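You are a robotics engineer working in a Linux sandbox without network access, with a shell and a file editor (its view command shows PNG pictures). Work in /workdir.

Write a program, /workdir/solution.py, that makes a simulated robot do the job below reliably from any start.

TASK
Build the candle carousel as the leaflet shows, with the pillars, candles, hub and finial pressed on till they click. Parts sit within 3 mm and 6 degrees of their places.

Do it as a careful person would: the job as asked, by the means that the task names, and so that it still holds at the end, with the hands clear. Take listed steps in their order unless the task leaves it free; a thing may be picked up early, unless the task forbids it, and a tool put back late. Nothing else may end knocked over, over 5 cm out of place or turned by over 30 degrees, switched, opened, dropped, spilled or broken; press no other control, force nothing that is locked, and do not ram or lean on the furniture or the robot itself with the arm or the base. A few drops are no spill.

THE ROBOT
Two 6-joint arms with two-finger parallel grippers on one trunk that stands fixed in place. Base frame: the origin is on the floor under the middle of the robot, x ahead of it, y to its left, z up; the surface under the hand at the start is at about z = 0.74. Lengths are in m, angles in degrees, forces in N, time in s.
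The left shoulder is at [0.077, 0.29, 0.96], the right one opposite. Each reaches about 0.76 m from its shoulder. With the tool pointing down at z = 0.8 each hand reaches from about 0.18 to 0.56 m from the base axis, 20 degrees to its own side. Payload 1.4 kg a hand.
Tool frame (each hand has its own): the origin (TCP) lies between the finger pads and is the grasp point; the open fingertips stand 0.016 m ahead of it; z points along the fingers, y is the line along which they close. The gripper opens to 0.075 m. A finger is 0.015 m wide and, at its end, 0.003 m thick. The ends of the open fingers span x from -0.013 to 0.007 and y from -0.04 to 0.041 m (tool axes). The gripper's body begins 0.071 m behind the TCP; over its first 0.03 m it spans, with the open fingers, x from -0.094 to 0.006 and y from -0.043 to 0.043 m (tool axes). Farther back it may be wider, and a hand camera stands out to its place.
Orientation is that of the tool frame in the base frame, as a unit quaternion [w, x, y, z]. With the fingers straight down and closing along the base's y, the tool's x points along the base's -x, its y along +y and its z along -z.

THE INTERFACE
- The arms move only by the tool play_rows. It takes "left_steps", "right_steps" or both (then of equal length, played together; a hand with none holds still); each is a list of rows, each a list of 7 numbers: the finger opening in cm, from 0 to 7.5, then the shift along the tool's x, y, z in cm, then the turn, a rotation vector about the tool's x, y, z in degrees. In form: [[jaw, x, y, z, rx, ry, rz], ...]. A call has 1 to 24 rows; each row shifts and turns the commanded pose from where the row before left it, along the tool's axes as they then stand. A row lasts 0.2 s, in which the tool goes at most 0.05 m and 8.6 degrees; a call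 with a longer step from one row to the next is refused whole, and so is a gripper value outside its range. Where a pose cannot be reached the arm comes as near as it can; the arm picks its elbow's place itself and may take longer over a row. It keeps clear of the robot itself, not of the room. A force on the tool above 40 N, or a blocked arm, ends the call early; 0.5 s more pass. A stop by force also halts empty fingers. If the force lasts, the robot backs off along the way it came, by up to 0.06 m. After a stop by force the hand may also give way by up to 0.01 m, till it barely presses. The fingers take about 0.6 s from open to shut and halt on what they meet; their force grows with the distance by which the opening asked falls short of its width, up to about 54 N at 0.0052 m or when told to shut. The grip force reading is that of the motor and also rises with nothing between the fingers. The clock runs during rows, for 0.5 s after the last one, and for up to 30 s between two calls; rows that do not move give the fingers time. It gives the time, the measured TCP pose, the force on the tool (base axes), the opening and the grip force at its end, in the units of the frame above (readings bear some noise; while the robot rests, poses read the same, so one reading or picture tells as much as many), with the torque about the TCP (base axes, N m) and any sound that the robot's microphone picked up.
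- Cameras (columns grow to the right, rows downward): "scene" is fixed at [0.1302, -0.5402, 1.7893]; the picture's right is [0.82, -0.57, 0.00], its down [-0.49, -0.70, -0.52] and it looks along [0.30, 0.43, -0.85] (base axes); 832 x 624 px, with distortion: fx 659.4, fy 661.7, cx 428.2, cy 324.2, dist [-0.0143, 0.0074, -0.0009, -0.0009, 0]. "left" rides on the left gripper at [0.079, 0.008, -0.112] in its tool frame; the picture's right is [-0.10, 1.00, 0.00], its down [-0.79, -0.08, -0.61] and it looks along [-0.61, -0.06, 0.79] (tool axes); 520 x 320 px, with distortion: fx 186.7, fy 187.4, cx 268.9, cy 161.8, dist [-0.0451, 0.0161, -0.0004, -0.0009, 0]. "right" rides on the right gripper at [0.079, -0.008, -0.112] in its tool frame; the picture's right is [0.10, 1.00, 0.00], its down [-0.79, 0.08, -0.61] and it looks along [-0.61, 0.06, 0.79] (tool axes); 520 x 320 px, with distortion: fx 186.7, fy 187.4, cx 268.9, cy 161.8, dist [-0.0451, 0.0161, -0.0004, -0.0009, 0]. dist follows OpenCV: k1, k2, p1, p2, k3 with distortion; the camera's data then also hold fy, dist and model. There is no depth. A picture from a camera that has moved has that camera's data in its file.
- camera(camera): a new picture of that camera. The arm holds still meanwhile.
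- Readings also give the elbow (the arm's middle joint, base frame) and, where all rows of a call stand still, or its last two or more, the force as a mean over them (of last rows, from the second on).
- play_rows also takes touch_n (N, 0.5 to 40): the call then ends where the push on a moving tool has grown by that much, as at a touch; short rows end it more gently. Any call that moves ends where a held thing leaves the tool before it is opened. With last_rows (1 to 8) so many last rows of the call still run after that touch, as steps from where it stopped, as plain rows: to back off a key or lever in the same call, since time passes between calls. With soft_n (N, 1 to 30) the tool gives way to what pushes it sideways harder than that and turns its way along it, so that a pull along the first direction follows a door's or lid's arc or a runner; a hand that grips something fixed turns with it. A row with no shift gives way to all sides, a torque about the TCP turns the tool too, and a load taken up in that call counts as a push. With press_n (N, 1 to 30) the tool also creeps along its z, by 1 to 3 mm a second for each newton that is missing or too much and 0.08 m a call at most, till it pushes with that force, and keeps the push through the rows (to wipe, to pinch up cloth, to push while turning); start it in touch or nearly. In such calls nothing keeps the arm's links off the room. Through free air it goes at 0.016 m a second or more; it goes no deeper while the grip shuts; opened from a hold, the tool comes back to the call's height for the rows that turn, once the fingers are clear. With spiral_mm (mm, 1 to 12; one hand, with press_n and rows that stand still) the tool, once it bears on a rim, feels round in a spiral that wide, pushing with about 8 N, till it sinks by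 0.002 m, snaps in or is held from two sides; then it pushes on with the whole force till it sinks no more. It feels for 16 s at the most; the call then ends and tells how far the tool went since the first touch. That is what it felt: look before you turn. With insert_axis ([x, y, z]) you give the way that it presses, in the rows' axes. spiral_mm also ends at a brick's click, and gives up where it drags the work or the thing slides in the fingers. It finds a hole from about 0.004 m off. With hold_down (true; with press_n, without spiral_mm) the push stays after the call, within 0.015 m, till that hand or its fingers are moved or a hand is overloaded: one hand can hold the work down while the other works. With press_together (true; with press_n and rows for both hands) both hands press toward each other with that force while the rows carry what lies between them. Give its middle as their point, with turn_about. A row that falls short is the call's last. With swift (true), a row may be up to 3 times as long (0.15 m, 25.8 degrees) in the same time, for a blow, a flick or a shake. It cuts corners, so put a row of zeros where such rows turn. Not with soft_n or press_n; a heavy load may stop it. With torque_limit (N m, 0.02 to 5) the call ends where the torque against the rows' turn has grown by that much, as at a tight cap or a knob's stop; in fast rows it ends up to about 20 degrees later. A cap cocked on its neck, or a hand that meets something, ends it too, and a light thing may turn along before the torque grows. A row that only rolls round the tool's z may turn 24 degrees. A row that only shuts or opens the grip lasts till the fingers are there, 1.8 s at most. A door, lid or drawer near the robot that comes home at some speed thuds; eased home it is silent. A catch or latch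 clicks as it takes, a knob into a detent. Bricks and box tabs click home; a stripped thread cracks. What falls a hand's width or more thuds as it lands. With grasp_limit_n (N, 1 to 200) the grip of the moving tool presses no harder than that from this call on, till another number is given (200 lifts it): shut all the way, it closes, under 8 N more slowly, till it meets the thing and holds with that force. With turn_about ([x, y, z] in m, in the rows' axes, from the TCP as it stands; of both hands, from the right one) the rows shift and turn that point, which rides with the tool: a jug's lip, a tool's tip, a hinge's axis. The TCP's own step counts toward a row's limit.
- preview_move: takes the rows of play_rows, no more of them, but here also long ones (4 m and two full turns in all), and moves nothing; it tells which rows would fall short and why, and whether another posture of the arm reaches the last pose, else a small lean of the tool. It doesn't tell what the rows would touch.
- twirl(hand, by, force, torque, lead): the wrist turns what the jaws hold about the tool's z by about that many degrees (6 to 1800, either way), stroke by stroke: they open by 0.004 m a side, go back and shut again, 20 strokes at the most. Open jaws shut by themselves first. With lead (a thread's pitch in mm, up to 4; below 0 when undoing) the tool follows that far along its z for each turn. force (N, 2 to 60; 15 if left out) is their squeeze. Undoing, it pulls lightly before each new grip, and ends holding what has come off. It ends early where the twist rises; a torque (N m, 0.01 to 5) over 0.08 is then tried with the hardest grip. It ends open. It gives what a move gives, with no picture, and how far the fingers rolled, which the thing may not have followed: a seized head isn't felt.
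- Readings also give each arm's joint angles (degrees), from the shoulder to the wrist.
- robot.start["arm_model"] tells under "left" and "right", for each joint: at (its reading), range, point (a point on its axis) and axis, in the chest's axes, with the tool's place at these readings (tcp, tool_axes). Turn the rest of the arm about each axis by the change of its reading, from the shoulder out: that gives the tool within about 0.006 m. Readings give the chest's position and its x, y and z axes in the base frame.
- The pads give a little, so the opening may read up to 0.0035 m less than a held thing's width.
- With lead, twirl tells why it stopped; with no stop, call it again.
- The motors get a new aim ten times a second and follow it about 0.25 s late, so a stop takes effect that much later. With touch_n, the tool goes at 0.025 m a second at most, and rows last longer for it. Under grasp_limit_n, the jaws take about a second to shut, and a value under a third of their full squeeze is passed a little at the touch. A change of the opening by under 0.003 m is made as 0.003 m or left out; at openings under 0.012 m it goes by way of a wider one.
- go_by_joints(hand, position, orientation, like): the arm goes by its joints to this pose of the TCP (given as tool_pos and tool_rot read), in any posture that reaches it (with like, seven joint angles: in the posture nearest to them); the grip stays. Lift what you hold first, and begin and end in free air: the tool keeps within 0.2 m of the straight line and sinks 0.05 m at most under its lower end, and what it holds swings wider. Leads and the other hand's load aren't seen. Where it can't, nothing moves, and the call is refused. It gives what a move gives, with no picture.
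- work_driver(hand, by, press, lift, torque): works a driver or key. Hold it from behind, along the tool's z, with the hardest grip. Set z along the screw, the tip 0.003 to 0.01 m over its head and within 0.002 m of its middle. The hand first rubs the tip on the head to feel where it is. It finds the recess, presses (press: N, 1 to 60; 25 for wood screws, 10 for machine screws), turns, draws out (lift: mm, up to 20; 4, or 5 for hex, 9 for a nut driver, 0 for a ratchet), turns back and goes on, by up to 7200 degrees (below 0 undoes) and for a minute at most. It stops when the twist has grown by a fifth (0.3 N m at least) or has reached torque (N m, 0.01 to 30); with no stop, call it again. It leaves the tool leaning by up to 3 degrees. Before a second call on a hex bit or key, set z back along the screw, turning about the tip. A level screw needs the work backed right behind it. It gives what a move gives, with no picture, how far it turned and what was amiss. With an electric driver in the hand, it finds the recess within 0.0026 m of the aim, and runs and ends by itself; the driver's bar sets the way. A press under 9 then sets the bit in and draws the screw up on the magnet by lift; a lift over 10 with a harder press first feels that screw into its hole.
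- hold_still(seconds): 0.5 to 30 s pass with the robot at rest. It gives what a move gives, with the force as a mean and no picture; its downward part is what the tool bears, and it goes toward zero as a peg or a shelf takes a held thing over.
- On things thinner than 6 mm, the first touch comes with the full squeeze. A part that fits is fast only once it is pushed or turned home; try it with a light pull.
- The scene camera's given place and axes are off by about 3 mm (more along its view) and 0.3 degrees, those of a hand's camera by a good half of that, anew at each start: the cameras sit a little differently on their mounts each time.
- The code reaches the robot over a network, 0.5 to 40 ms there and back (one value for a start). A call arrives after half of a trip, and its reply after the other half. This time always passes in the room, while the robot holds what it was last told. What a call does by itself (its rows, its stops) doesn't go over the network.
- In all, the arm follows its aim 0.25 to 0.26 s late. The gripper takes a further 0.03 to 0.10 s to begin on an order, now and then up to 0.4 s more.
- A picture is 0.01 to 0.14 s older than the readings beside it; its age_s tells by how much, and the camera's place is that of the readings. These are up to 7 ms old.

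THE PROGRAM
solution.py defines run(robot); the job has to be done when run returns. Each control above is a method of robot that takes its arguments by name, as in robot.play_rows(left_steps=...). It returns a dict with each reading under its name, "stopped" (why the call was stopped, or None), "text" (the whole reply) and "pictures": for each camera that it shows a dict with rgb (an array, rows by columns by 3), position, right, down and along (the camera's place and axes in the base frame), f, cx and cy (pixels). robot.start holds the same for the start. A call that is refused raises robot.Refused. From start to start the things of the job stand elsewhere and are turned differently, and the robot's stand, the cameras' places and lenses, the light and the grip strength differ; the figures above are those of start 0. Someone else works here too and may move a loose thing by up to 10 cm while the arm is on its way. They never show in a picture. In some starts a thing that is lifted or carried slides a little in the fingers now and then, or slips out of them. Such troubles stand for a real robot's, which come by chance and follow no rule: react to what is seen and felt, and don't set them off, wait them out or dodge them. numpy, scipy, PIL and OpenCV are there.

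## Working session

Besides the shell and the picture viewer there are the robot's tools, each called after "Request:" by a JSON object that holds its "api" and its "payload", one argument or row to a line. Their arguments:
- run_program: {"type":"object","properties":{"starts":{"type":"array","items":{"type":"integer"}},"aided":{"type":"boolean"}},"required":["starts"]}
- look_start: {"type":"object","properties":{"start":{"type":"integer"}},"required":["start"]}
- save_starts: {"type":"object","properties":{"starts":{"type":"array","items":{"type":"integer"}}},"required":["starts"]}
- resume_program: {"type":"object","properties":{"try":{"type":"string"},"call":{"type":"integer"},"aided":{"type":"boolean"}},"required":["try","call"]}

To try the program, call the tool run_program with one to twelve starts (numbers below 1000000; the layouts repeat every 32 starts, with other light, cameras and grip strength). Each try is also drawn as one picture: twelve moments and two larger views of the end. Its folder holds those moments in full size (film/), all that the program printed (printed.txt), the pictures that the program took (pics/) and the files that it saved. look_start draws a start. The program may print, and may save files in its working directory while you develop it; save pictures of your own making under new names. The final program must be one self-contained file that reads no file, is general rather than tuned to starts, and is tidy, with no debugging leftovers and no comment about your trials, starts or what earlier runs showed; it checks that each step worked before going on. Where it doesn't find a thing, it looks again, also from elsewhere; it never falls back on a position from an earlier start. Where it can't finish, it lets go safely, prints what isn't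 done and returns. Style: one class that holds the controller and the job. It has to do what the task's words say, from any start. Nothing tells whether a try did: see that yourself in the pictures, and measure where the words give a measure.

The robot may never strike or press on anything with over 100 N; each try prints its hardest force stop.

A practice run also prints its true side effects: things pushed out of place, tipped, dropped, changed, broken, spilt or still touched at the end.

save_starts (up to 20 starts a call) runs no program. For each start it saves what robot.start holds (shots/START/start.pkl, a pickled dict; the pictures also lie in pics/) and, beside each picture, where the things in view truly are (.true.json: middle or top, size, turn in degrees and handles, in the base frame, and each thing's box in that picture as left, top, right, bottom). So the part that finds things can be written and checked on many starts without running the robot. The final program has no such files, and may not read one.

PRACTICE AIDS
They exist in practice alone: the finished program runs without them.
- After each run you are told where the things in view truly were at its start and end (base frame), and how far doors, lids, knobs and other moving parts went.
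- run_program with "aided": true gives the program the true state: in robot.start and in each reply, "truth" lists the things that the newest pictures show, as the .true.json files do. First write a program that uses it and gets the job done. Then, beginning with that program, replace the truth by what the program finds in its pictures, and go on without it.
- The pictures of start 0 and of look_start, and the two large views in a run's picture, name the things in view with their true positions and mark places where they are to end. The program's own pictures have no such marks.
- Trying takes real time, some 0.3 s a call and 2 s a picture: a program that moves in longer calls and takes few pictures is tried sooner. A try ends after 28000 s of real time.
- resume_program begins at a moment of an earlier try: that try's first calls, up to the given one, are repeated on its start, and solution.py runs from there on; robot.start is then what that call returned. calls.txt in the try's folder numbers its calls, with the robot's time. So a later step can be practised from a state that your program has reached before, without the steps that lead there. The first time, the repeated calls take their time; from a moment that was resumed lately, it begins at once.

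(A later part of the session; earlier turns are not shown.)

Request:
{"api": "run_program", "payload": {
  "starts": [124,125,126,127,128,129]
}}

```text
start 124: the program ran to its end; ended at 2295 s after 2015 calls; force stops 0; side effects: none; picture: runs/089_start124/film.png
truly, at the start (base frame, m): carousel base middle [0.443, 0.005, 0.756], turned -83.0 degrees; turntable middle [0.324, -0.532, 0.83], turned 5.0 degrees; fir tree middle [0.247, 0.03, 0.771], turned -157.0 degrees; fir tree middle [0.443, -0.212, 0.771], turned -1.0 degrees; fir tree middle [0.256, -0.104, 0.771], turned -108.0 degrees; three-armed yoke middle [0.551, -0.416, 0.752], turned -98.0 degrees; vane middle [0.202, 0.3, 0.744], turned -67.0 degrees; vane middle [0.358, 0.377, 0.752], turned -81.0 degrees; vane middle [0.34, 0.215, 0.767], turned 0.0 degrees; vane middle [0.555, 0.436, 0.747], turned 5.0 degrees; vane middle [0.646, 0.276, 0.747], turned 127.0 degrees; vane middle [0.482, 0.159, 0.747], turned 30.0 degrees; pillar middle [0.381, -0.203, 0.825], turned -104.0 degrees; candle middle [0.327, -0.19, 0.783], turned -104.0 degrees; pillar middle [0.368, -0.254, 0.825], turned -104.0 degrees; candle middle [0.315, -0.24, 0.783], turned -104.0 degrees
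truly, at the end (base frame, m): carousel base middle [0.443, 0.004, 0.756], turned -84.0 degrees; turntable middle [0.443, 0.004, 0.844], turned 167.0 degrees; fir tree middle [0.411, -0.006, 0.801], turned 112.0 degrees; fir tree middle [0.468, -0.02, 0.802], turned -19.0 degrees; fir tree middle [0.451, 0.037, 0.801], turned -138.0 degrees; three-armed yoke middle [0.431, 0.018, 0.901], turned 36.0 degrees; vane middle [0.508, 0.031, 0.962], turned 22.0 degrees; vane middle [0.452, 0.074, 0.962], turned 82.0 degrees; vane middle [0.377, -0.023, 0.962], turned -158.0 degrees; vane middle [0.434, -0.067, 0.962], turned -98.0 degrees; vane middle [0.387, 0.047, 0.962], turned 142.0 degrees; vane middle [0.499, -0.039, 0.962], turned -38.0 degrees; pillar middle [0.414, -0.063, 0.823], turned -67.0 degrees; candle middle [0.482, 0.093, 0.797], turned -103.0 degrees; pillar middle [0.399, 0.062, 0.823], turned -73.0 degrees; candle middle [0.345, -0.007, 0.797], turned 143.0 degrees
Setback: the turntable would not go in
Setback: something is in the way of the pillar
Setback: something is in the way of the candle
Setback: something is in the way of the candle
Setback: something is in the way of the candle
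Setback: something keeps the jaws from the hub
Setback: the vane would not go in
Setback: the vane would not go in
Setback: the jaws missed the vane
Setback: the vane would not go in
Setback: the vane would not go in
All parts are built in.

start 125: the program ran to its end; ended at 1050 s after 789 calls; force stops 0; side effects: none; picture: runs/089_start125/film.png
truly, at the start (base frame, m): carousel base middle [0.415, 0.038, 0.756], turned -95.0 degrees; turntable middle [0.362, -0.422, 0.83], turned 179.0 degrees; fir tree middle [0.479, -0.135, 0.771], turned -149.0 degrees; fir tree middle [0.21, -0.356, 0.771], turned 99.0 degrees; fir tree middle [0.213, -0.106, 0.771], turned 63.0 degrees; three-armed yoke middle [0.625, -0.297, 0.752], turned -105.0 degrees; vane middle [0.372, 0.525, 0.747], turned 173.0 degrees; vane middle [0.357, 0.335, 0.755], turned 19.0 degrees; vane middle [0.41, 0.236, 0.764], turned -3.0 degrees; vane middle [0.594, 0.462, 0.747], turned -103.0 degrees; vane middle [0.49, 0.34, 0.767], turned 0.0 degrees; vane middle [0.24, 0.314, 0.747], turned 109.0 degrees; pillar middle [0.373, -0.128, 0.825], turned -90.0 degrees; candle middle [0.318, -0.128, 0.783], turned -90.0 degrees; pillar middle [0.373, -0.18, 0.825], turned -90.0 degrees; candle middle [0.318, -0.18, 0.783], turned -90.0 degrees
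truly, at the end (base frame, m): carousel base middle [0.415, 0.039, 0.756], turned -95.0 degrees; turntable middle [0.414, 0.038, 0.844], turned 68.0 degrees; fir tree middle [0.387, 0.018, 0.801], turned -106.0 degrees; fir tree middle [0.446, 0.025, 0.801], turned 86.0 degrees; fir tree middle [0.41, 0.072, 0.802], turned 79.0 degrees; three-armed yoke middle [0.433, 0.037, 0.901], turned -95.0 degrees; vane middle [0.358, 0.081, 0.962], turned 143.0 degrees; vane middle [0.349, 0.011, 0.962], turned -157.0 degrees; vane middle [0.48, 0.066, 0.962], turned 23.0 degrees; vane middle [0.406, -0.032, 0.962], turned -97.0 degrees; vane middle [0.471, -0.004, 0.962], turned -37.0 degrees; vane middle [0.423, 0.109, 0.962], turned 83.0 degrees; pillar middle [0.373, -0.021, 0.823], turned -95.0 degrees; candle middle [0.471, 0.119, 0.797], turned -111.0 degrees; pillar middle [0.384, 0.105, 0.823], turned -110.0 degrees; candle middle [0.456, -0.05, 0.797], turned -80.0 degrees
All parts are built in.

start 126: the program ran to its end; ended at 2035 s after 1455 calls; force stops 0; side effects: none; picture: runs/089_start126/film.png
truly, at the start (base frame, m): carousel base middle [0.55, -0.003, 0.756], turned -88.0 degrees; turntable middle [0.404, -0.506, 0.838], turned 38.0 degrees; fir tree middle [0.369, -0.144, 0.771], turned -71.0 degrees; fir tree middle [0.62, -0.203, 0.771], turned 158.0 degrees; fir tree middle [0.313, -0.269, 0.771], turned 166.0 degrees; three-armed yoke middle [0.664, -0.361, 0.752], turned 18.0 degrees; vane middle [0.462, 0.386, 0.752], turned -28.0 degrees; vane middle [0.44, 0.29, 0.767], turned 0.0 degrees; vane middle [0.44, 0.215, 0.767], turned 0.0 degrees; vane middle [0.76, 0.288, 0.747], turned -13.0 degrees; vane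 middle [0.59, 0.29, 0.767], turned 0.0 degrees; vane middle [0.613, 0.19, 0.747], turned -69.0 degrees; pillar middle [0.516, -0.186, 0.825], turned -92.0 degrees; candle middle [0.461, -0.185, 0.783], turned -92.0 degrees; pillar middle [0.515, -0.238, 0.825], turned -92.0 degrees; candle middle [0.46, -0.237, 0.783], turned -92.0 degrees
truly, at the end (base frame, m): carousel base middle [0.551, -0.003, 0.756], turned -88.0 degrees; turntable middle [0.551, -0.003, 0.844], turned 148.0 degrees; fir tree middle [0.567, -0.033, 0.801], turned -43.0 degrees; fir tree middle [0.517, -0.002, 0.801], turned 95.0 degrees; fir tree middle [0.568, 0.025, 0.802], turned 137.0 degrees; three-armed yoke middle [0.541, 0.013, 0.901], turned 32.0 degrees; vane middle [0.602, 0.045, 0.962], turned 43.0 degrees; vane middle [0.567, -0.072, 0.962], turned -77.0 degrees; vane middle [0.534, 0.065, 0.962], turned 103.0 degrees; vane middle [0.483, 0.017, 0.962], turned 163.0 degrees; vane middle [0.619, -0.024, 0.962], turned -17.0 degrees; vane middle [0.499, -0.052, 0.962], turned -137.0 degrees; pillar middle [0.624, -0.001, 0.823], turned -123.0 degrees; candle middle [0.602, -0.086, 0.797], turned -40.0 degrees; pillar middle [0.516, -0.067, 0.823], turned -47.0 degrees; candle middle [0.598, 0.083, 0.797], turned -106.0 degrees
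Setback: the left arm has met something
Setback: something keeps the jaws from the vane
All parts are built in.

start 127: the program ran to its end; ended at 1219 s after 952 calls; force stops 0; side effects: none; picture: runs/089_start127/film.png
truly, at the start (base frame, m): carousel base middle [0.522, 0.108, 0.756], turned -72.0 degrees; turntable middle [0.411, -0.412, 0.838], turned 78.0 degrees; fir tree middle [0.469, -0.216, 0.771], turned 8.0 degrees; fir tree middle [0.296, -0.025, 0.771], turned 19.0 degrees; fir tree middle [0.557, -0.116, 0.771], turned 131.0 degrees; three-armed yoke middle [0.612, -0.28, 0.752], turned -162.0 degrees; vane middle [0.354, 0.589, 0.747], turned -77.0 degrees; vane middle [0.4, 0.414, 0.755], turned 45.0 degrees; vane middle [0.263, 0.217, 0.747], turned -97.0 degrees; vane middle [0.586, 0.494, 0.747], turned 33.0 degrees; vane middle [0.54, 0.39, 0.767], turned 0.0 degrees; vane middle [0.54, 0.315, 0.767], turned 0.0 degrees; pillar middle [0.423, -0.078, 0.825], turned -90.0 degrees; candle middle [0.368, -0.078, 0.783], turned -90.0 degrees; pillar middle [0.423, -0.13, 0.825], turned -90.0 degrees; candle middle [0.368, -0.13, 0.783], turned -90.0 degrees
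truly, at the end (base frame, m): carousel base middle [0.521, 0.108, 0.756], turned -72.0 degrees; turntable middle [0.521, 0.108, 0.844], turned -92.0 degrees; fir tree middle [0.539, 0.137, 0.802], turned 157.0 degrees; fir tree middle [0.537, 0.078, 0.802], turned -173.0 degrees; fir tree middle [0.487, 0.109, 0.801], turned 134.0 degrees; three-armed yoke middle [0.517, 0.091, 0.901], turned 168.0 degrees; vane middle [0.483, 0.048, 0.962], turned -123.0 degrees; vane middle [0.559, 0.168, 0.962], turned 57.0 degrees; vane middle [0.592, 0.105, 0.962], turned -3.0 degrees; vane middle [0.553, 0.045, 0.962], turned -63.0 degrees; vane middle [0.45, 0.111, 0.961], turned 177.0 degrees; vane middle [0.488, 0.171, 0.962], turned 117.0 degrees; pillar middle [0.591, 0.131, 0.823], turned -111.0 degrees; candle middle [0.541, 0.204, 0.797], turned -96.0 degrees; pillar middle [0.506, 0.037, 0.823], turned -26.0 degrees; candle middle [0.594, 0.043, 0.797], turned -46.0 degrees
Setback: the turntable slipped out
Setback: something is in the way of the candle
All parts are built in.

start 128: the program ran to its end; ended at 1161 s after 873 calls; force stops 0; side effects: none; picture: runs/089_start128/film.png
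truly, at the start (base frame, m): carousel base middle [0.503, 0.102, 0.756], turned -93.0 degrees; turntable middle [0.311, -0.35, 0.83], turned -70.0 degrees; fir tree middle [0.485, -0.121, 0.771], turned -172.0 degrees; fir tree middle [0.272, 0.006, 0.771], turned 43.0 degrees; fir tree middle [0.299, -0.045, 0.771], turned -175.0 degrees; three-armed yoke middle [0.622, -0.37, 0.752], turned -167.0 degrees; vane middle [0.404, 0.566, 0.747], turned 64.0 degrees; vane middle [0.381, 0.322, 0.752], turned 61.0 degrees; vane middle [0.593, 0.293, 0.747], turned 10.0 degrees; vane middle [0.642, 0.541, 0.747], turned -177.0 degrees; vane middle [0.54, 0.39, 0.767], turned 0.0 degrees; vane middle [0.705, 0.375, 0.747], turned -95.0 degrees; pillar middle [0.428, -0.088, 0.825], turned -92.0 degrees; candle middle [0.373, -0.086, 0.783], turned -92.0 degrees; pillar middle [0.426, -0.14, 0.825], turned -92.0 degrees; candle middle [0.371, -0.138, 0.783], turned -92.0 degrees
truly, at the end (base frame, m): carousel base middle [0.503, 0.102, 0.756], turned -93.0 degrees; turntable middle [0.503, 0.102, 0.844], turned -44.0 degrees; fir tree middle [0.536, 0.094, 0.801], turned 164.0 degrees; fir tree middle [0.479, 0.077, 0.802], turned 156.0 degrees; fir tree middle [0.494, 0.135, 0.801], turned -120.0 degrees; three-armed yoke middle [0.522, 0.101, 0.901], turned -93.0 degrees; vane middle [0.572, 0.085, 0.962], turned -14.0 degrees; vane middle [0.553, 0.153, 0.961], turned 46.0 degrees; vane middle [0.454, 0.051, 0.962], turned -134.0 degrees; vane middle [0.484, 0.17, 0.962], turned 106.0 degrees; vane middle [0.523, 0.034, 0.962], turned -74.0 degrees; vane middle [0.435, 0.119, 0.962], turned 166.0 degrees; pillar middle [0.47, 0.167, 0.823], turned -75.0 degrees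; candle middle [0.556, 0.184, 0.797], turned -112.0 degrees; pillar middle [0.576, 0.098, 0.823], turned -155.0 degrees; candle middle [0.406, 0.106, 0.797], turned -54.0 degrees
Setback: the vane lies otherwise than expected
All parts are built in.

start 129: the program ran to its end; ended at 1323 s after 905 calls; force stops 0; side effects: none; picture: runs/089_start129/film.png
truly, at the start (base frame, m): carousel base middle [0.461, 0.112, 0.756], turned -83.0 degrees; turntable middle [0.363, -0.421, 0.83], turned 88.0 degrees; fir tree middle [0.464, -0.14, 0.771], turned 153.0 degrees; fir tree middle [0.223, -0.295, 0.771], turned 89.0 degrees; fir tree middle [0.376, -0.248, 0.751], turned -176.0 degrees; three-armed yoke middle [0.627, -0.282, 0.752], turned 162.0 degrees; vane middle [0.299, 0.59, 0.747], turned -158.0 degrees; vane middle [0.34, 0.39, 0.767], turned 0.0 degrees; vane middle [0.201, 0.334, 0.747], turned -81.0 degrees; vane middle [0.575, 0.587, 0.747], turned 144.0 degrees; vane middle [0.601, 0.389, 0.747], turned 17.0 degrees; vane middle [0.49, 0.315, 0.767], turned 0.0 degrees; pillar middle [0.386, -0.059, 0.825], turned -88.0 degrees; candle middle [0.331, -0.061, 0.783], turned -88.0 degrees; pillar middle [0.387, -0.111, 0.825], turned -88.0 degrees; candle middle [0.332, -0.113, 0.783], turned -88.0 degrees
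truly, at the end (base frame, m): carousel base middle [0.461, 0.112, 0.756], turned -83.0 degrees; turntable middle [0.462, 0.112, 0.844], turned 174.0 degrees; fir tree middle [0.465, 0.146, 0.801], turned 165.0 degrees; fir tree middle [0.43, 0.099, 0.801], turned -130.0 degrees; fir tree middle [0.489, 0.092, 0.802], turned -25.0 degrees; three-armed yoke middle [0.453, 0.096, 0.901], turned 157.0 degrees; vane middle [0.395, 0.138, 0.962], turned 158.0 degrees; vane middle [0.451, 0.182, 0.962], turned 98.0 degrees; vane middle [0.406, 0.068, 0.962], turned -142.0 degrees; vane middle [0.517, 0.156, 0.962], turned 38.0 degrees; vane middle [0.471, 0.042, 0.962], turned -82.0 degrees; vane middle [0.527, 0.086, 0.962], turned -22.0 degrees; pillar middle [0.417, 0.17, 0.823], turned -80.0 degrees; candle middle [0.5, 0.202, 0.797], turned -32.0 degrees; pillar middle [0.433, 0.045, 0.823], turned -101.0 degrees; candle middle [0.364, 0.1, 0.797], turned -63.0 degrees
Setback: the vane lies otherwise than expected
All parts are built in.
```

```bash
cd /workdir && cat > t_ends.py <<'E'
import glob,sys,cv2,numpy as np
ims=[]
for s in sys.argv[1:]:
    run=sorted(glob.glob(f'runs/*_start{s}'))[-1]
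    files=sorted((f for f in glob.glob(f'{run}/pics/*.png') if '/000_' not in f),key=lambda f:int(f.split('/')[-1].split('_')[0]))
    hand=[f for f in files if 'scene' not in f][-2:]
    for f in hand:
        im=cv2.imread(f)[0:210,150:390][::-1,::-1]
        im=cv2.resize(im,(400,350),interpolation=cv2.INTER_CUBIC); cv2.putText(im,f'{s} '+f.split('/')[-1],(4,16),0,0.55,(0,255,255),2); ims.append(im)
while len(ims)%4: ims.append(0*ims[0])
cv2.imwrite('v/m.png',np.vstack([np.hstack(ims[i:i+4]) for i in range(0,len(ims),4)]))
E
python3 t_ends.py 118 119 120 121 122 123 && cp v/m.png v/m1.png && python3 t_ends.py 124 125 126 127 128 129 && cp v/m.png v/m2.png
```

```text
(no output)
```

View /workdir/v/m1.png

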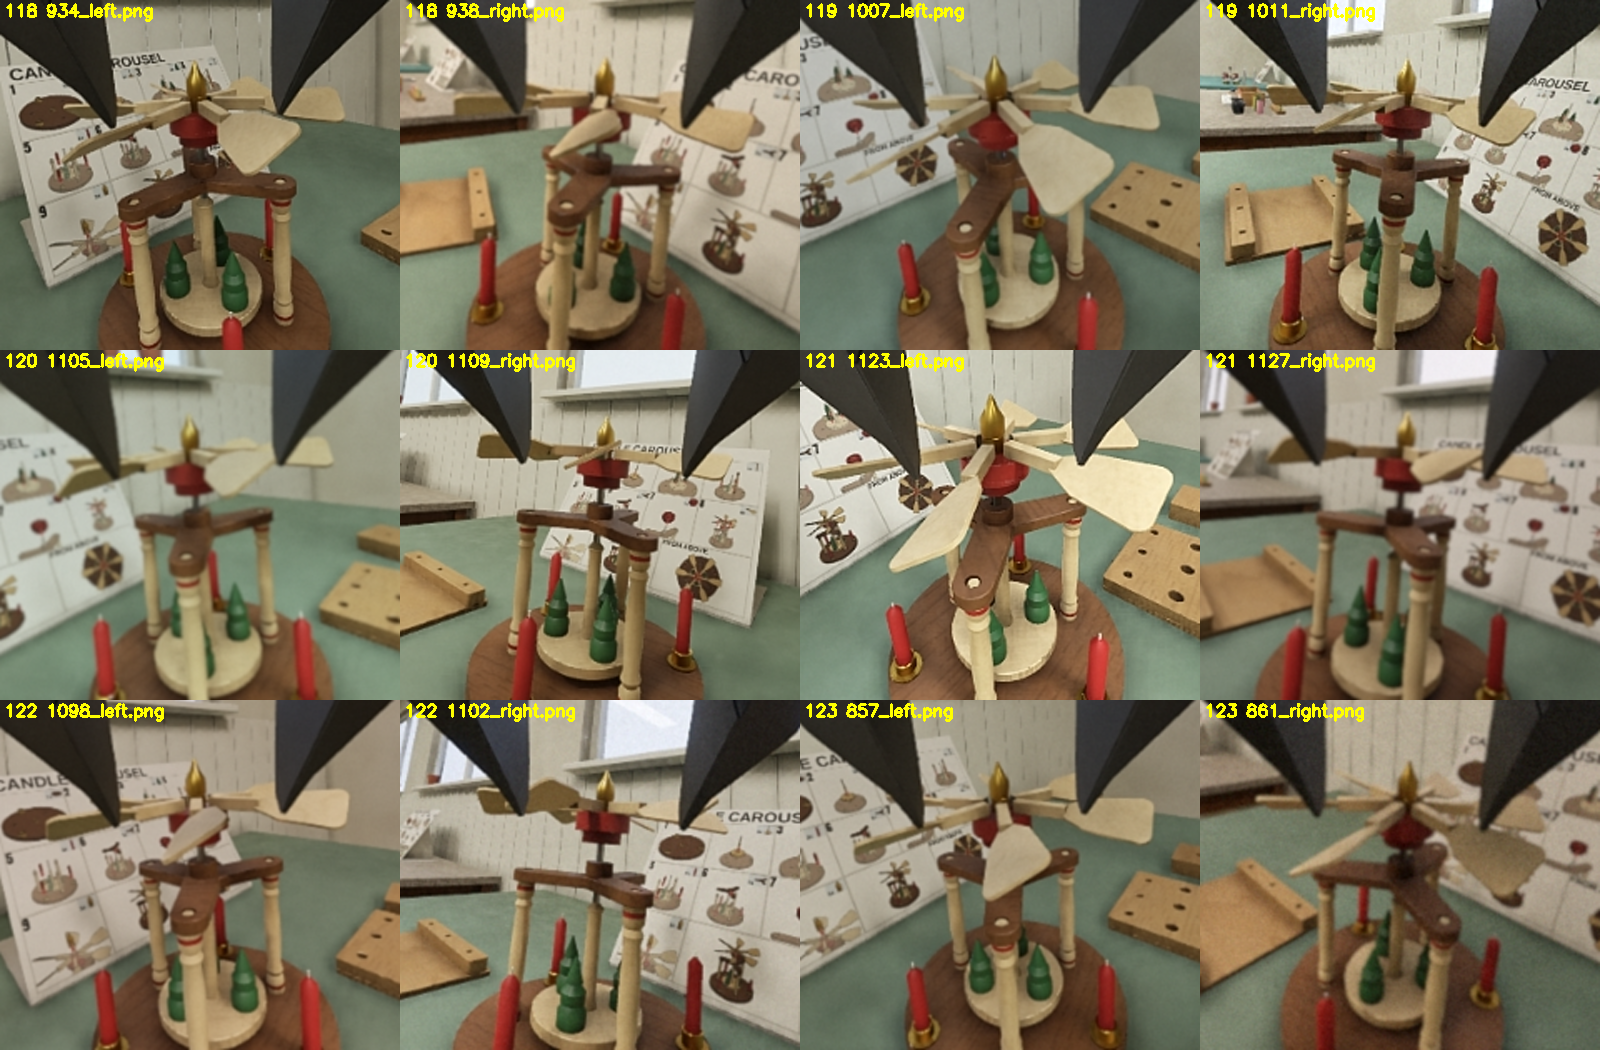

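View /workdir/v/m2.png

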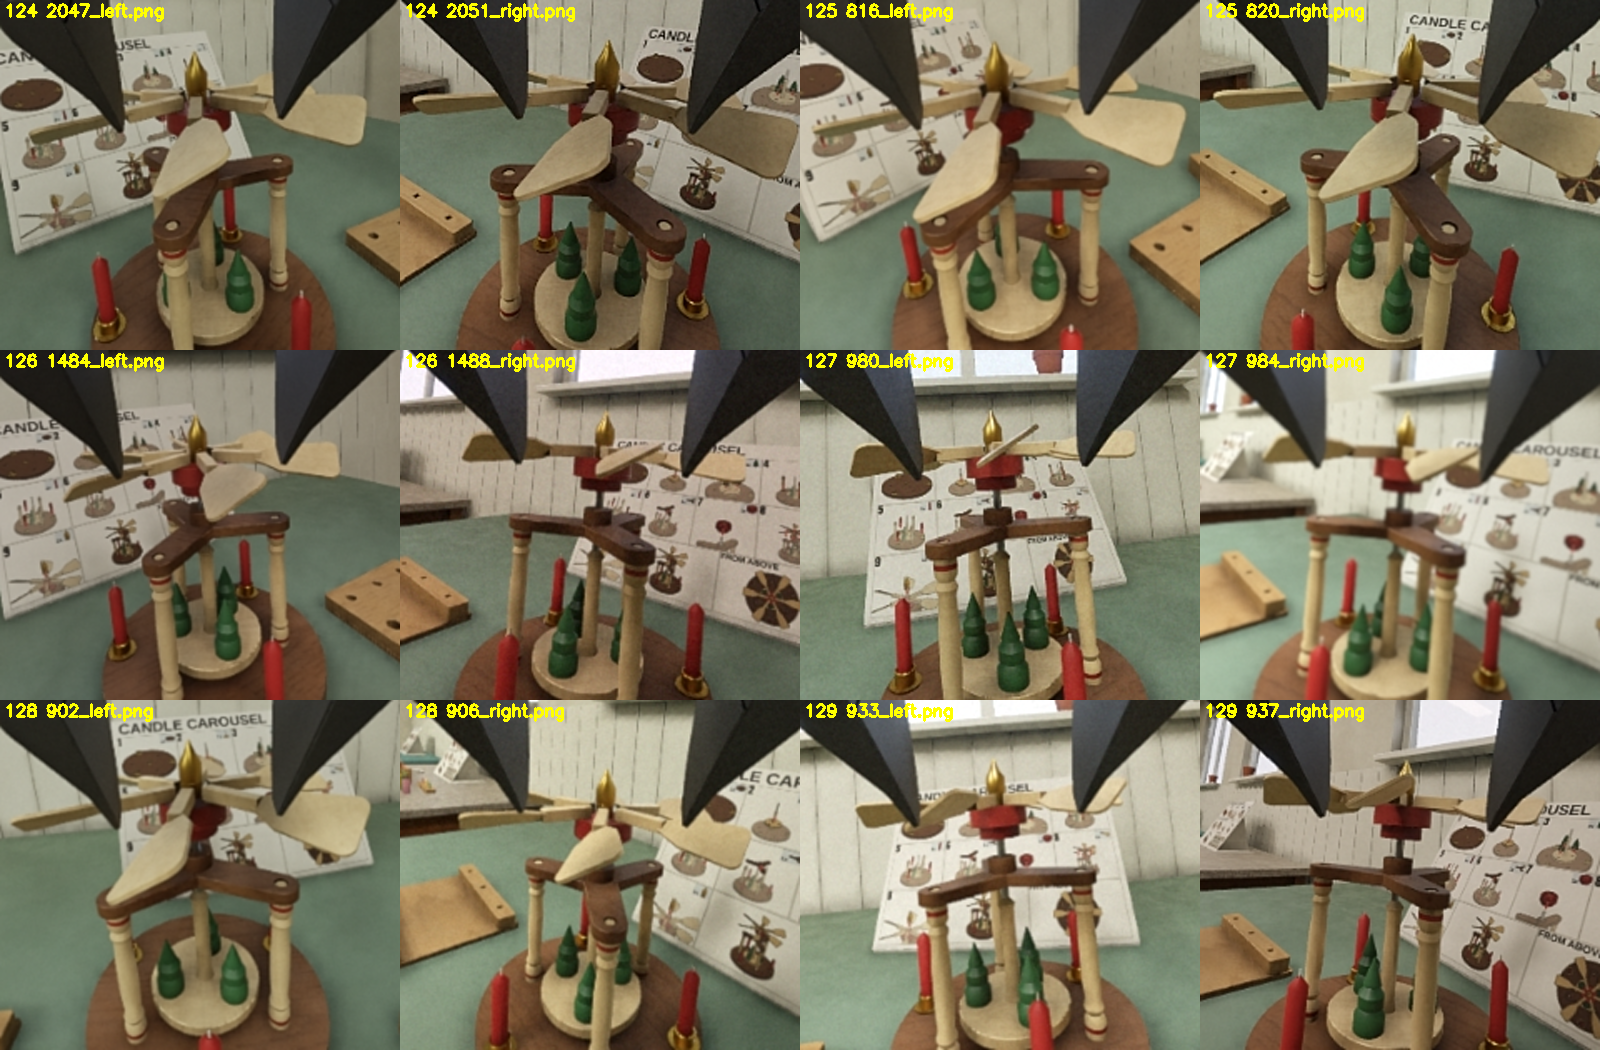

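```bash
cd /workdir && python3 - <<'E'
import glob,cv2,numpy as np
def pics(run): return sorted((f for f in glob.glob(f'runs/{run}/pics/*.png') if '/000_' not in f),key=lambda f:int(f.split('/')[-1].split('_')[0]))
sc=[f for f in pics('088_start121') if 'scene' in f]
print(len(sc))
ims=[]
for f in sc[-48::2]:
    im=cv2.imread(f)[235:425,315:505]; im=cv2.resize(im,(266,266),interpolation=cv2.INTER_CUBIC); cv2.putText(im,f.split('/')[-1],(4,14),0,0.5,(0,255,255),1); ims.append(im)
while len(ims)%6: ims.append(0*ims[0])
cv2.imwrite('v/m1.png',np.vstack([np.hstack(ims[i:i+6]) for i in range(0,len(ims),6)]))
E
cat runs/089_start127/printed.txt; grep -n camera runs/089_start127/calls.txt | head -70 | awk '{printf "%s@%s ", $1,$2}'
```

```text
78
Setback: the turntable slipped out
Setback: something is in the way of the candle
All parts are built in.
2:2@1.1 4:4@7.4 7:7@15.1 9:9@19.7 11:11@22.5 13:13@25.9 15:15@31.0 18:18@38.6 20:20@41.0 22:22@44.5 25:25@50.8 28:28@56.1 31:31@61.9 33:33@64.5 38:38@68.7 41:41@74.8 45:45@87.0 47:47@89.3 50:50@94.9 52:52@97.6 56:56@101.3 58:58@105.5 59:59@105.8 61:61@108.5 77:77@121.2 78:78@123.3 93:93@135.3 108:108@147.2 124:124@159.7 125:125@160.7 143:143@174.6 157:157@187.1 178:178@203.6 180:180@205.8 183:183@211.9 185:185@213.8 189:189@217.3 191:191@221.8 192:192@222.2 194:194@224.3 210:210@237.5 212:212@239.1 216:216@249.0 220:220@257.8 222:222@259.4 227:227@274.4 229:229@276.8 233:233@280.4 235:235@284.3 236:236@284.7 238:238@286.8 254:254@299.7 256:256@302.6 262:262@323.5 264:264@325.6 270:270@331.8 272:272@338.8 273:273@339.6 278:278@344.8 280:280@346.3 283:283@351.2 285:285@353.2 293:293@359.8 295:295@365.4 296:296@365.9 298:298@368.4 315:315@381.9 317:317@383.2 321:321@394.1 323:323@396.2 
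```

View /workdir/v/m1.png

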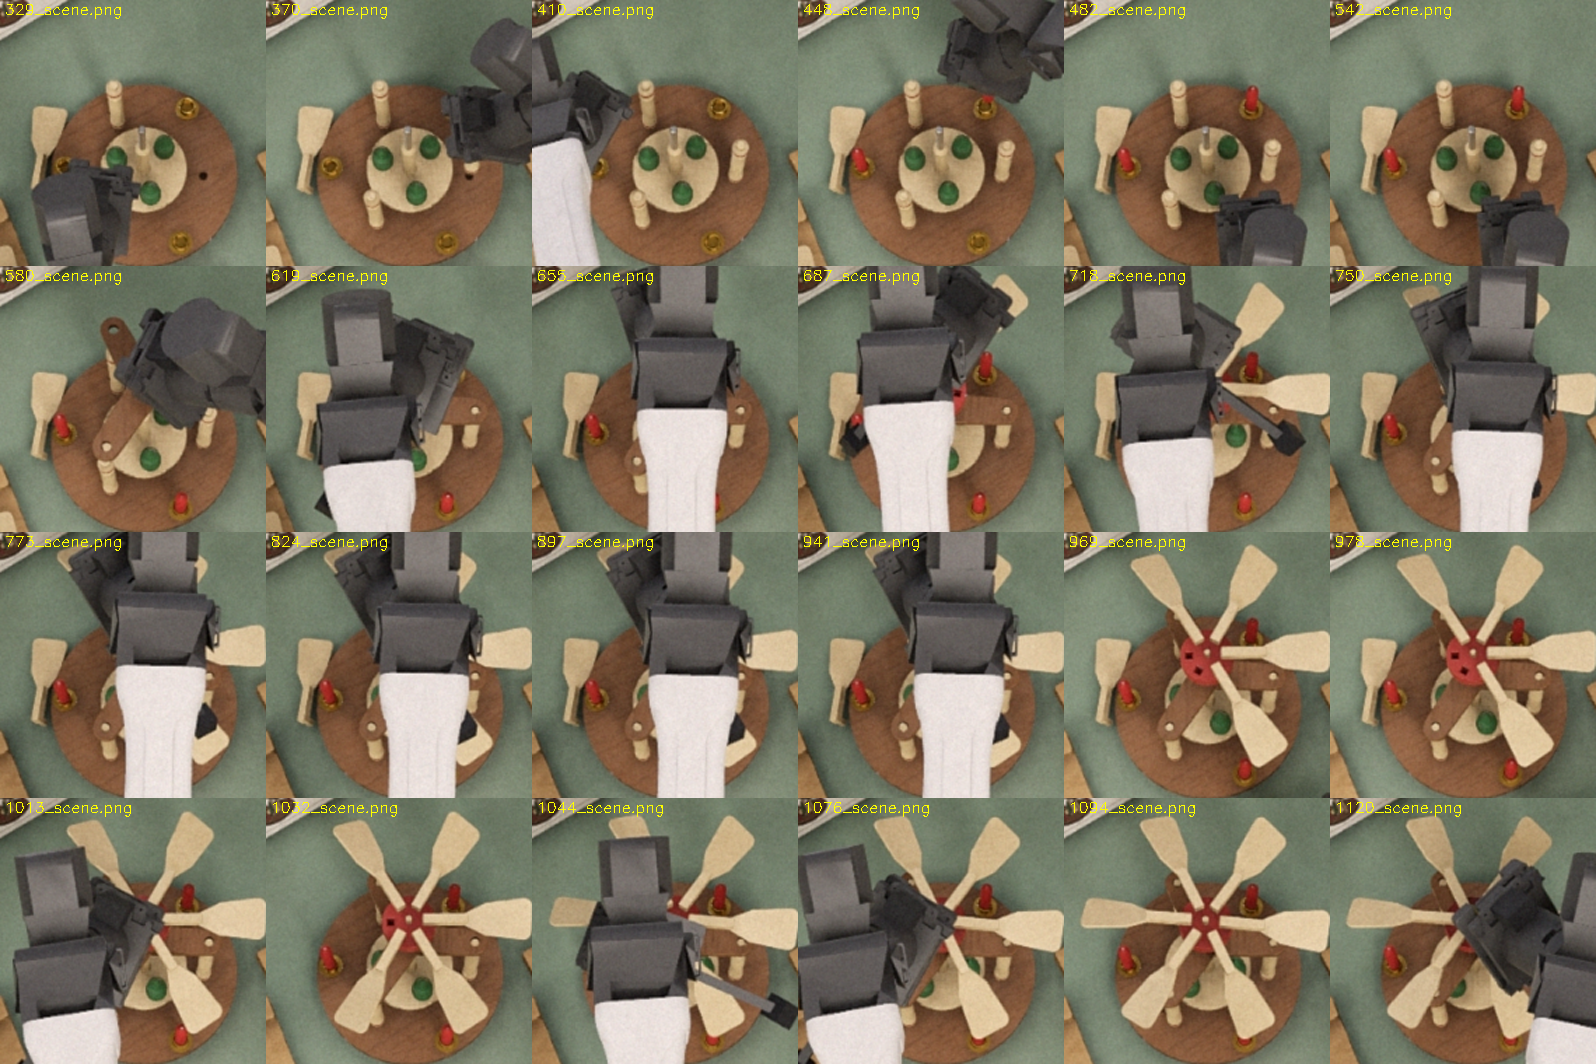

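View /workdir/runs/089_start127/film.png

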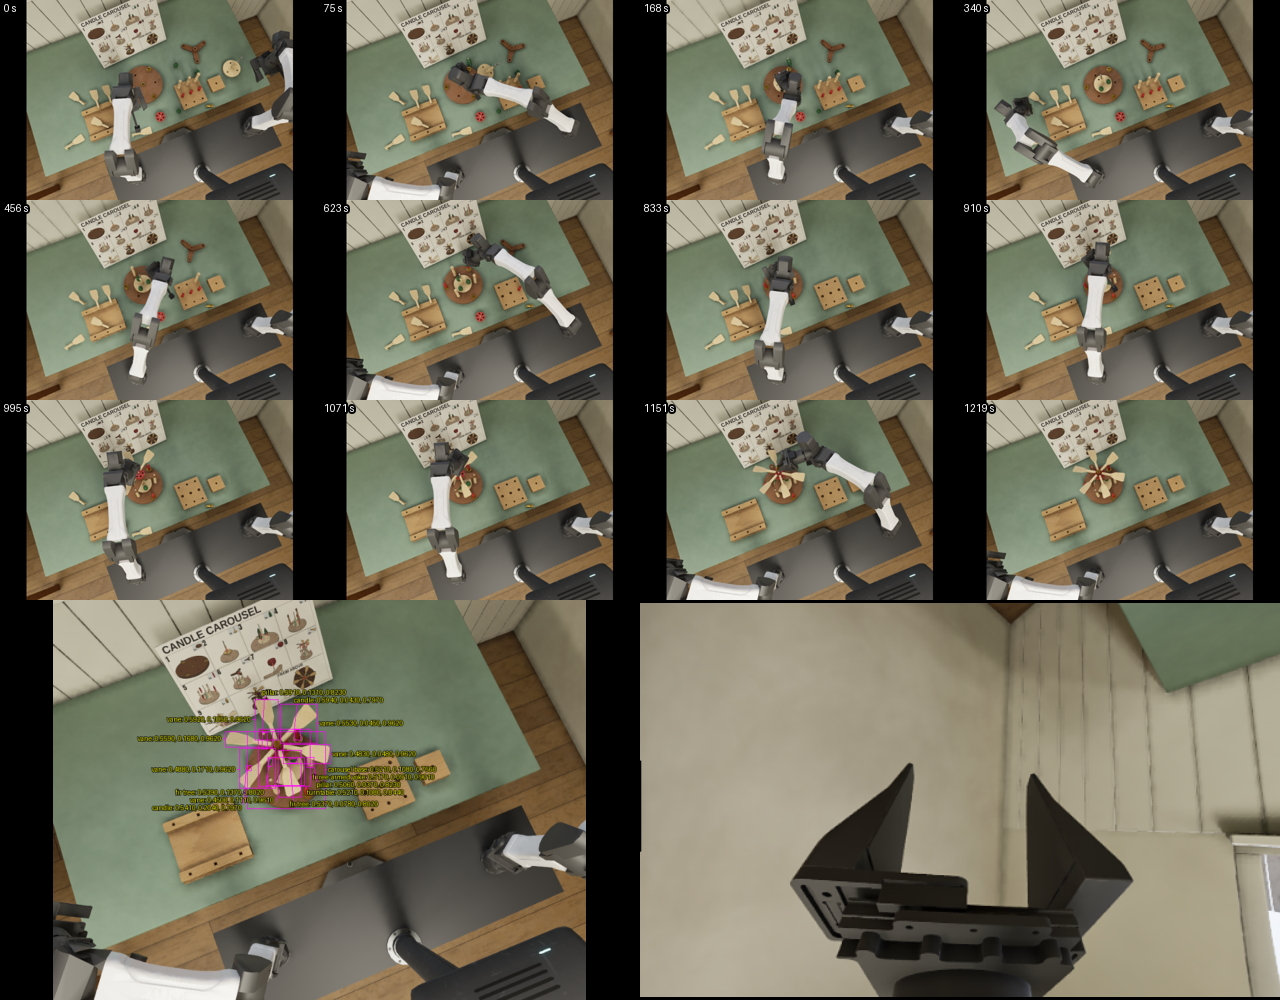

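```bash
cd /workdir && cmp final.py solution.py; grep -nE "open\(|pickle|imwrite|imread|truth|\.json|TODO|debug|trial|start [0-9]|earlier run|np\.load|np\.save|os\.|sys\." solution.py; grep -nE "^(import|from|class) |print\(" solution.py; sed -n 1,30p solution.py; tail -90 solution.py
```

```text
643:    """How much of its expected colour step each sample meets at these pixels (sample by trial)."""
890:        trials = nudged((poses @ centre)[:, None], steps) @ inv(centre)
891:        gains = colour_fit(canvas, kind, trials.reshape(-1, 4, 4))[0].reshape(len(poses), -1)
892:        poses = trials[np.arange(len(poses)), gains.argmax(1)][np.argsort(-gains.max(1))[:max(10, len(poses) - 3)]]
1651:            trials = np.vstack([best, (best + self.rng.normal(0, scale, (50, 10, 6))).reshape(-1, 6)])
1652:            eyes = nudged(arm.hand.T, trials @ root.T) @ arm.camera.local
1657:            merits = ((SHARES[codes, materials] - SHARES[codes, TABLE]) * inside).sum(1) - 4 * (trials ** 2).sum(1)
1658:            best = trials[np.argsort(-merits)[:10]]
8:import functools
9:import itertools
10:import math
11:from dataclasses import dataclass, field, replace
13:import cv2
14:import numpy as np
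15:from scipy.spatial import ConvexHull
16:from scipy.spatial.transform import Rotation
243:class Shape:
449:class Frame:
487:class View:
571:class Outline:
797:class Canvas:
1083:class Grip:
1175:class Place:
1273:class Trouble(Exception):
1278:class Arm:
1296:class Sighting:
1307:class Station:
1317:class Move:
1334:class Carousel:
2826:                print("Setback:", trouble)
2834:                print("Setback:", trouble)
2837:        print("Not done: " + ", ".join(left) if left else "All parts are built in.")
"""Builds the candle carousel with two soft arms and three cameras.

The parts are found by fitting solid models to the pictures' colours and edges. One joint estimate holds the errors of
the arms, the cameras and all parts, and every picture narrows it. Grips, regrips and ways are planned among the
models. Each step is checked by the jaws' gap, by pictures and by the clicks that are heard, and is repeated if it
has not worked.
"""
import functools
import itertools
import math
from dataclasses import dataclass, field, replace

import cv2
import numpy as np
from scipy.spatial import ConvexHull
from scipy.spatial.transform import Rotation

MM = 1e-3
DEG = math.pi / 180
X, Y, Z = np.eye(3)
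HANDS = ("left", "right")

# ---------------------------------------------------------------- poses


def unit(v):
    return v / np.maximum(np.linalg.norm(v, axis=-1, keepdims=True), 1e-12)


def within(v, length):
        parts = [part for part in parts if part not in self.restless]
        if not parts:
            return self.pause(5)
        if kind == "pillar" and self.setbacks < 4 and any(map(self.fetch, filter(self.remote, self.loose("vane")))):
            return None
        move = kind in ("turntable", "pillar", "yoke") and self.clearing(kind == "yoke")
        move = move or self.choose(parts, self.goals(kind))
        part = parts[self.rng.integers(len(parts))]
        if self.setbacks > (3 if move.part else 0):
            move = self.unblocking(part) or move
        if move.part is None:
            move = self.plan_pinch(part, self.solids(part))
        if move.part is None:
            self.lose(part)
            self.search(kind, 1)
            raise Trouble(f"the hands cannot get at the {kind}")
        if move.turn:
            self.turn_rotor(POKED[kind], np.clip(move.turn, -POKE, POKE))
        else:
            self.take(move)
            self.deliver(move.arm, move.place)

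    def inspect(self):
        """Look the carousel over from both sides."""
        middle = apply(self.first("base").T, 0.14 * Z)
        for part in self.built():
            self.loosen(part, spread(0, 0, 0.7, 0))
        for arm in self.arms:
            self.engage(arm, WIDE)
            self.travel(arm, self.vantage(arm, middle, 0.3, 0.88, unit((middle - arm.foot) * (1, 1, 0))))
            self.review(self.look(arm))

    def empty_hands(self):
        """Set down whatever a setback has left in a hand."""
        for arm in self.arms:
            if arm.load and arm.opening < EMPTY:
                self.lose(arm.load)
                arm.load = None
            elif arm.load and arm.load.seat:
                self.release(arm, arm.load.seat, True)
            elif arm.load:
                wish, arm.wish = arm.wish, None
                self.glide(arm, raised(arm.hand.T, HOVER), 0.008, firm=True)
                self.check_load(arm, self.picture(arm))
                self.deliver(arm, wish)

    def step(self):
        """Look anew and do what is due. Tells whether a last look has found all in place."""
        self.empty_hands()
        self.pause(0.5)
        self.review(self.look() if self.surveys else self.measure_table(self.look()))
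        if self.calm():
            return False
        part, kind = self.amiss(), next((kind for kind in SEATS if self.vacant(kind)), None)
        done, self.inspected = self.inspected and not (part or kind), not (part or kind)
        if not self.surveys or self.surveys < 4 and any(arm.misfits > 2 for arm in self.arms):
            self.survey()
        elif part:
            self.press_again(part)
        elif kind:
            self.advance(kind)
        elif not done:
            self.inspect()
        return done

    def build(self):
        """Take one step after the other, till the job is done or there are too many setbacks in a row."""
        for _ in range(260):
            try:
                if self.setbacks > 20 or self.step():
                    return
            except Trouble as trouble:
                self.setbacks += 1
                self.failures.append(self.attempt)
                print("Setback:", trouble)

    def run(self):
        parking = [functools.partial(self.park, arm) for arm in self.arms]
        for step in (self.build, self.empty_hands, self.empty_hands, *parking):
            try:
                step()
            except Trouble as trouble:
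                print("Setback:", trouble)
        left = [f"{len(self.vacant(kind))} x {kind} not built in" for kind in SEATS if self.vacant(kind)]
        left += [f"{self.unclicked()} not heard to click"] * (self.unclicked() > 0)
        print("Not done: " + ", ".join(left) if left else "All parts are built in.")


def run(robot):
    Carousel(robot).run()
```

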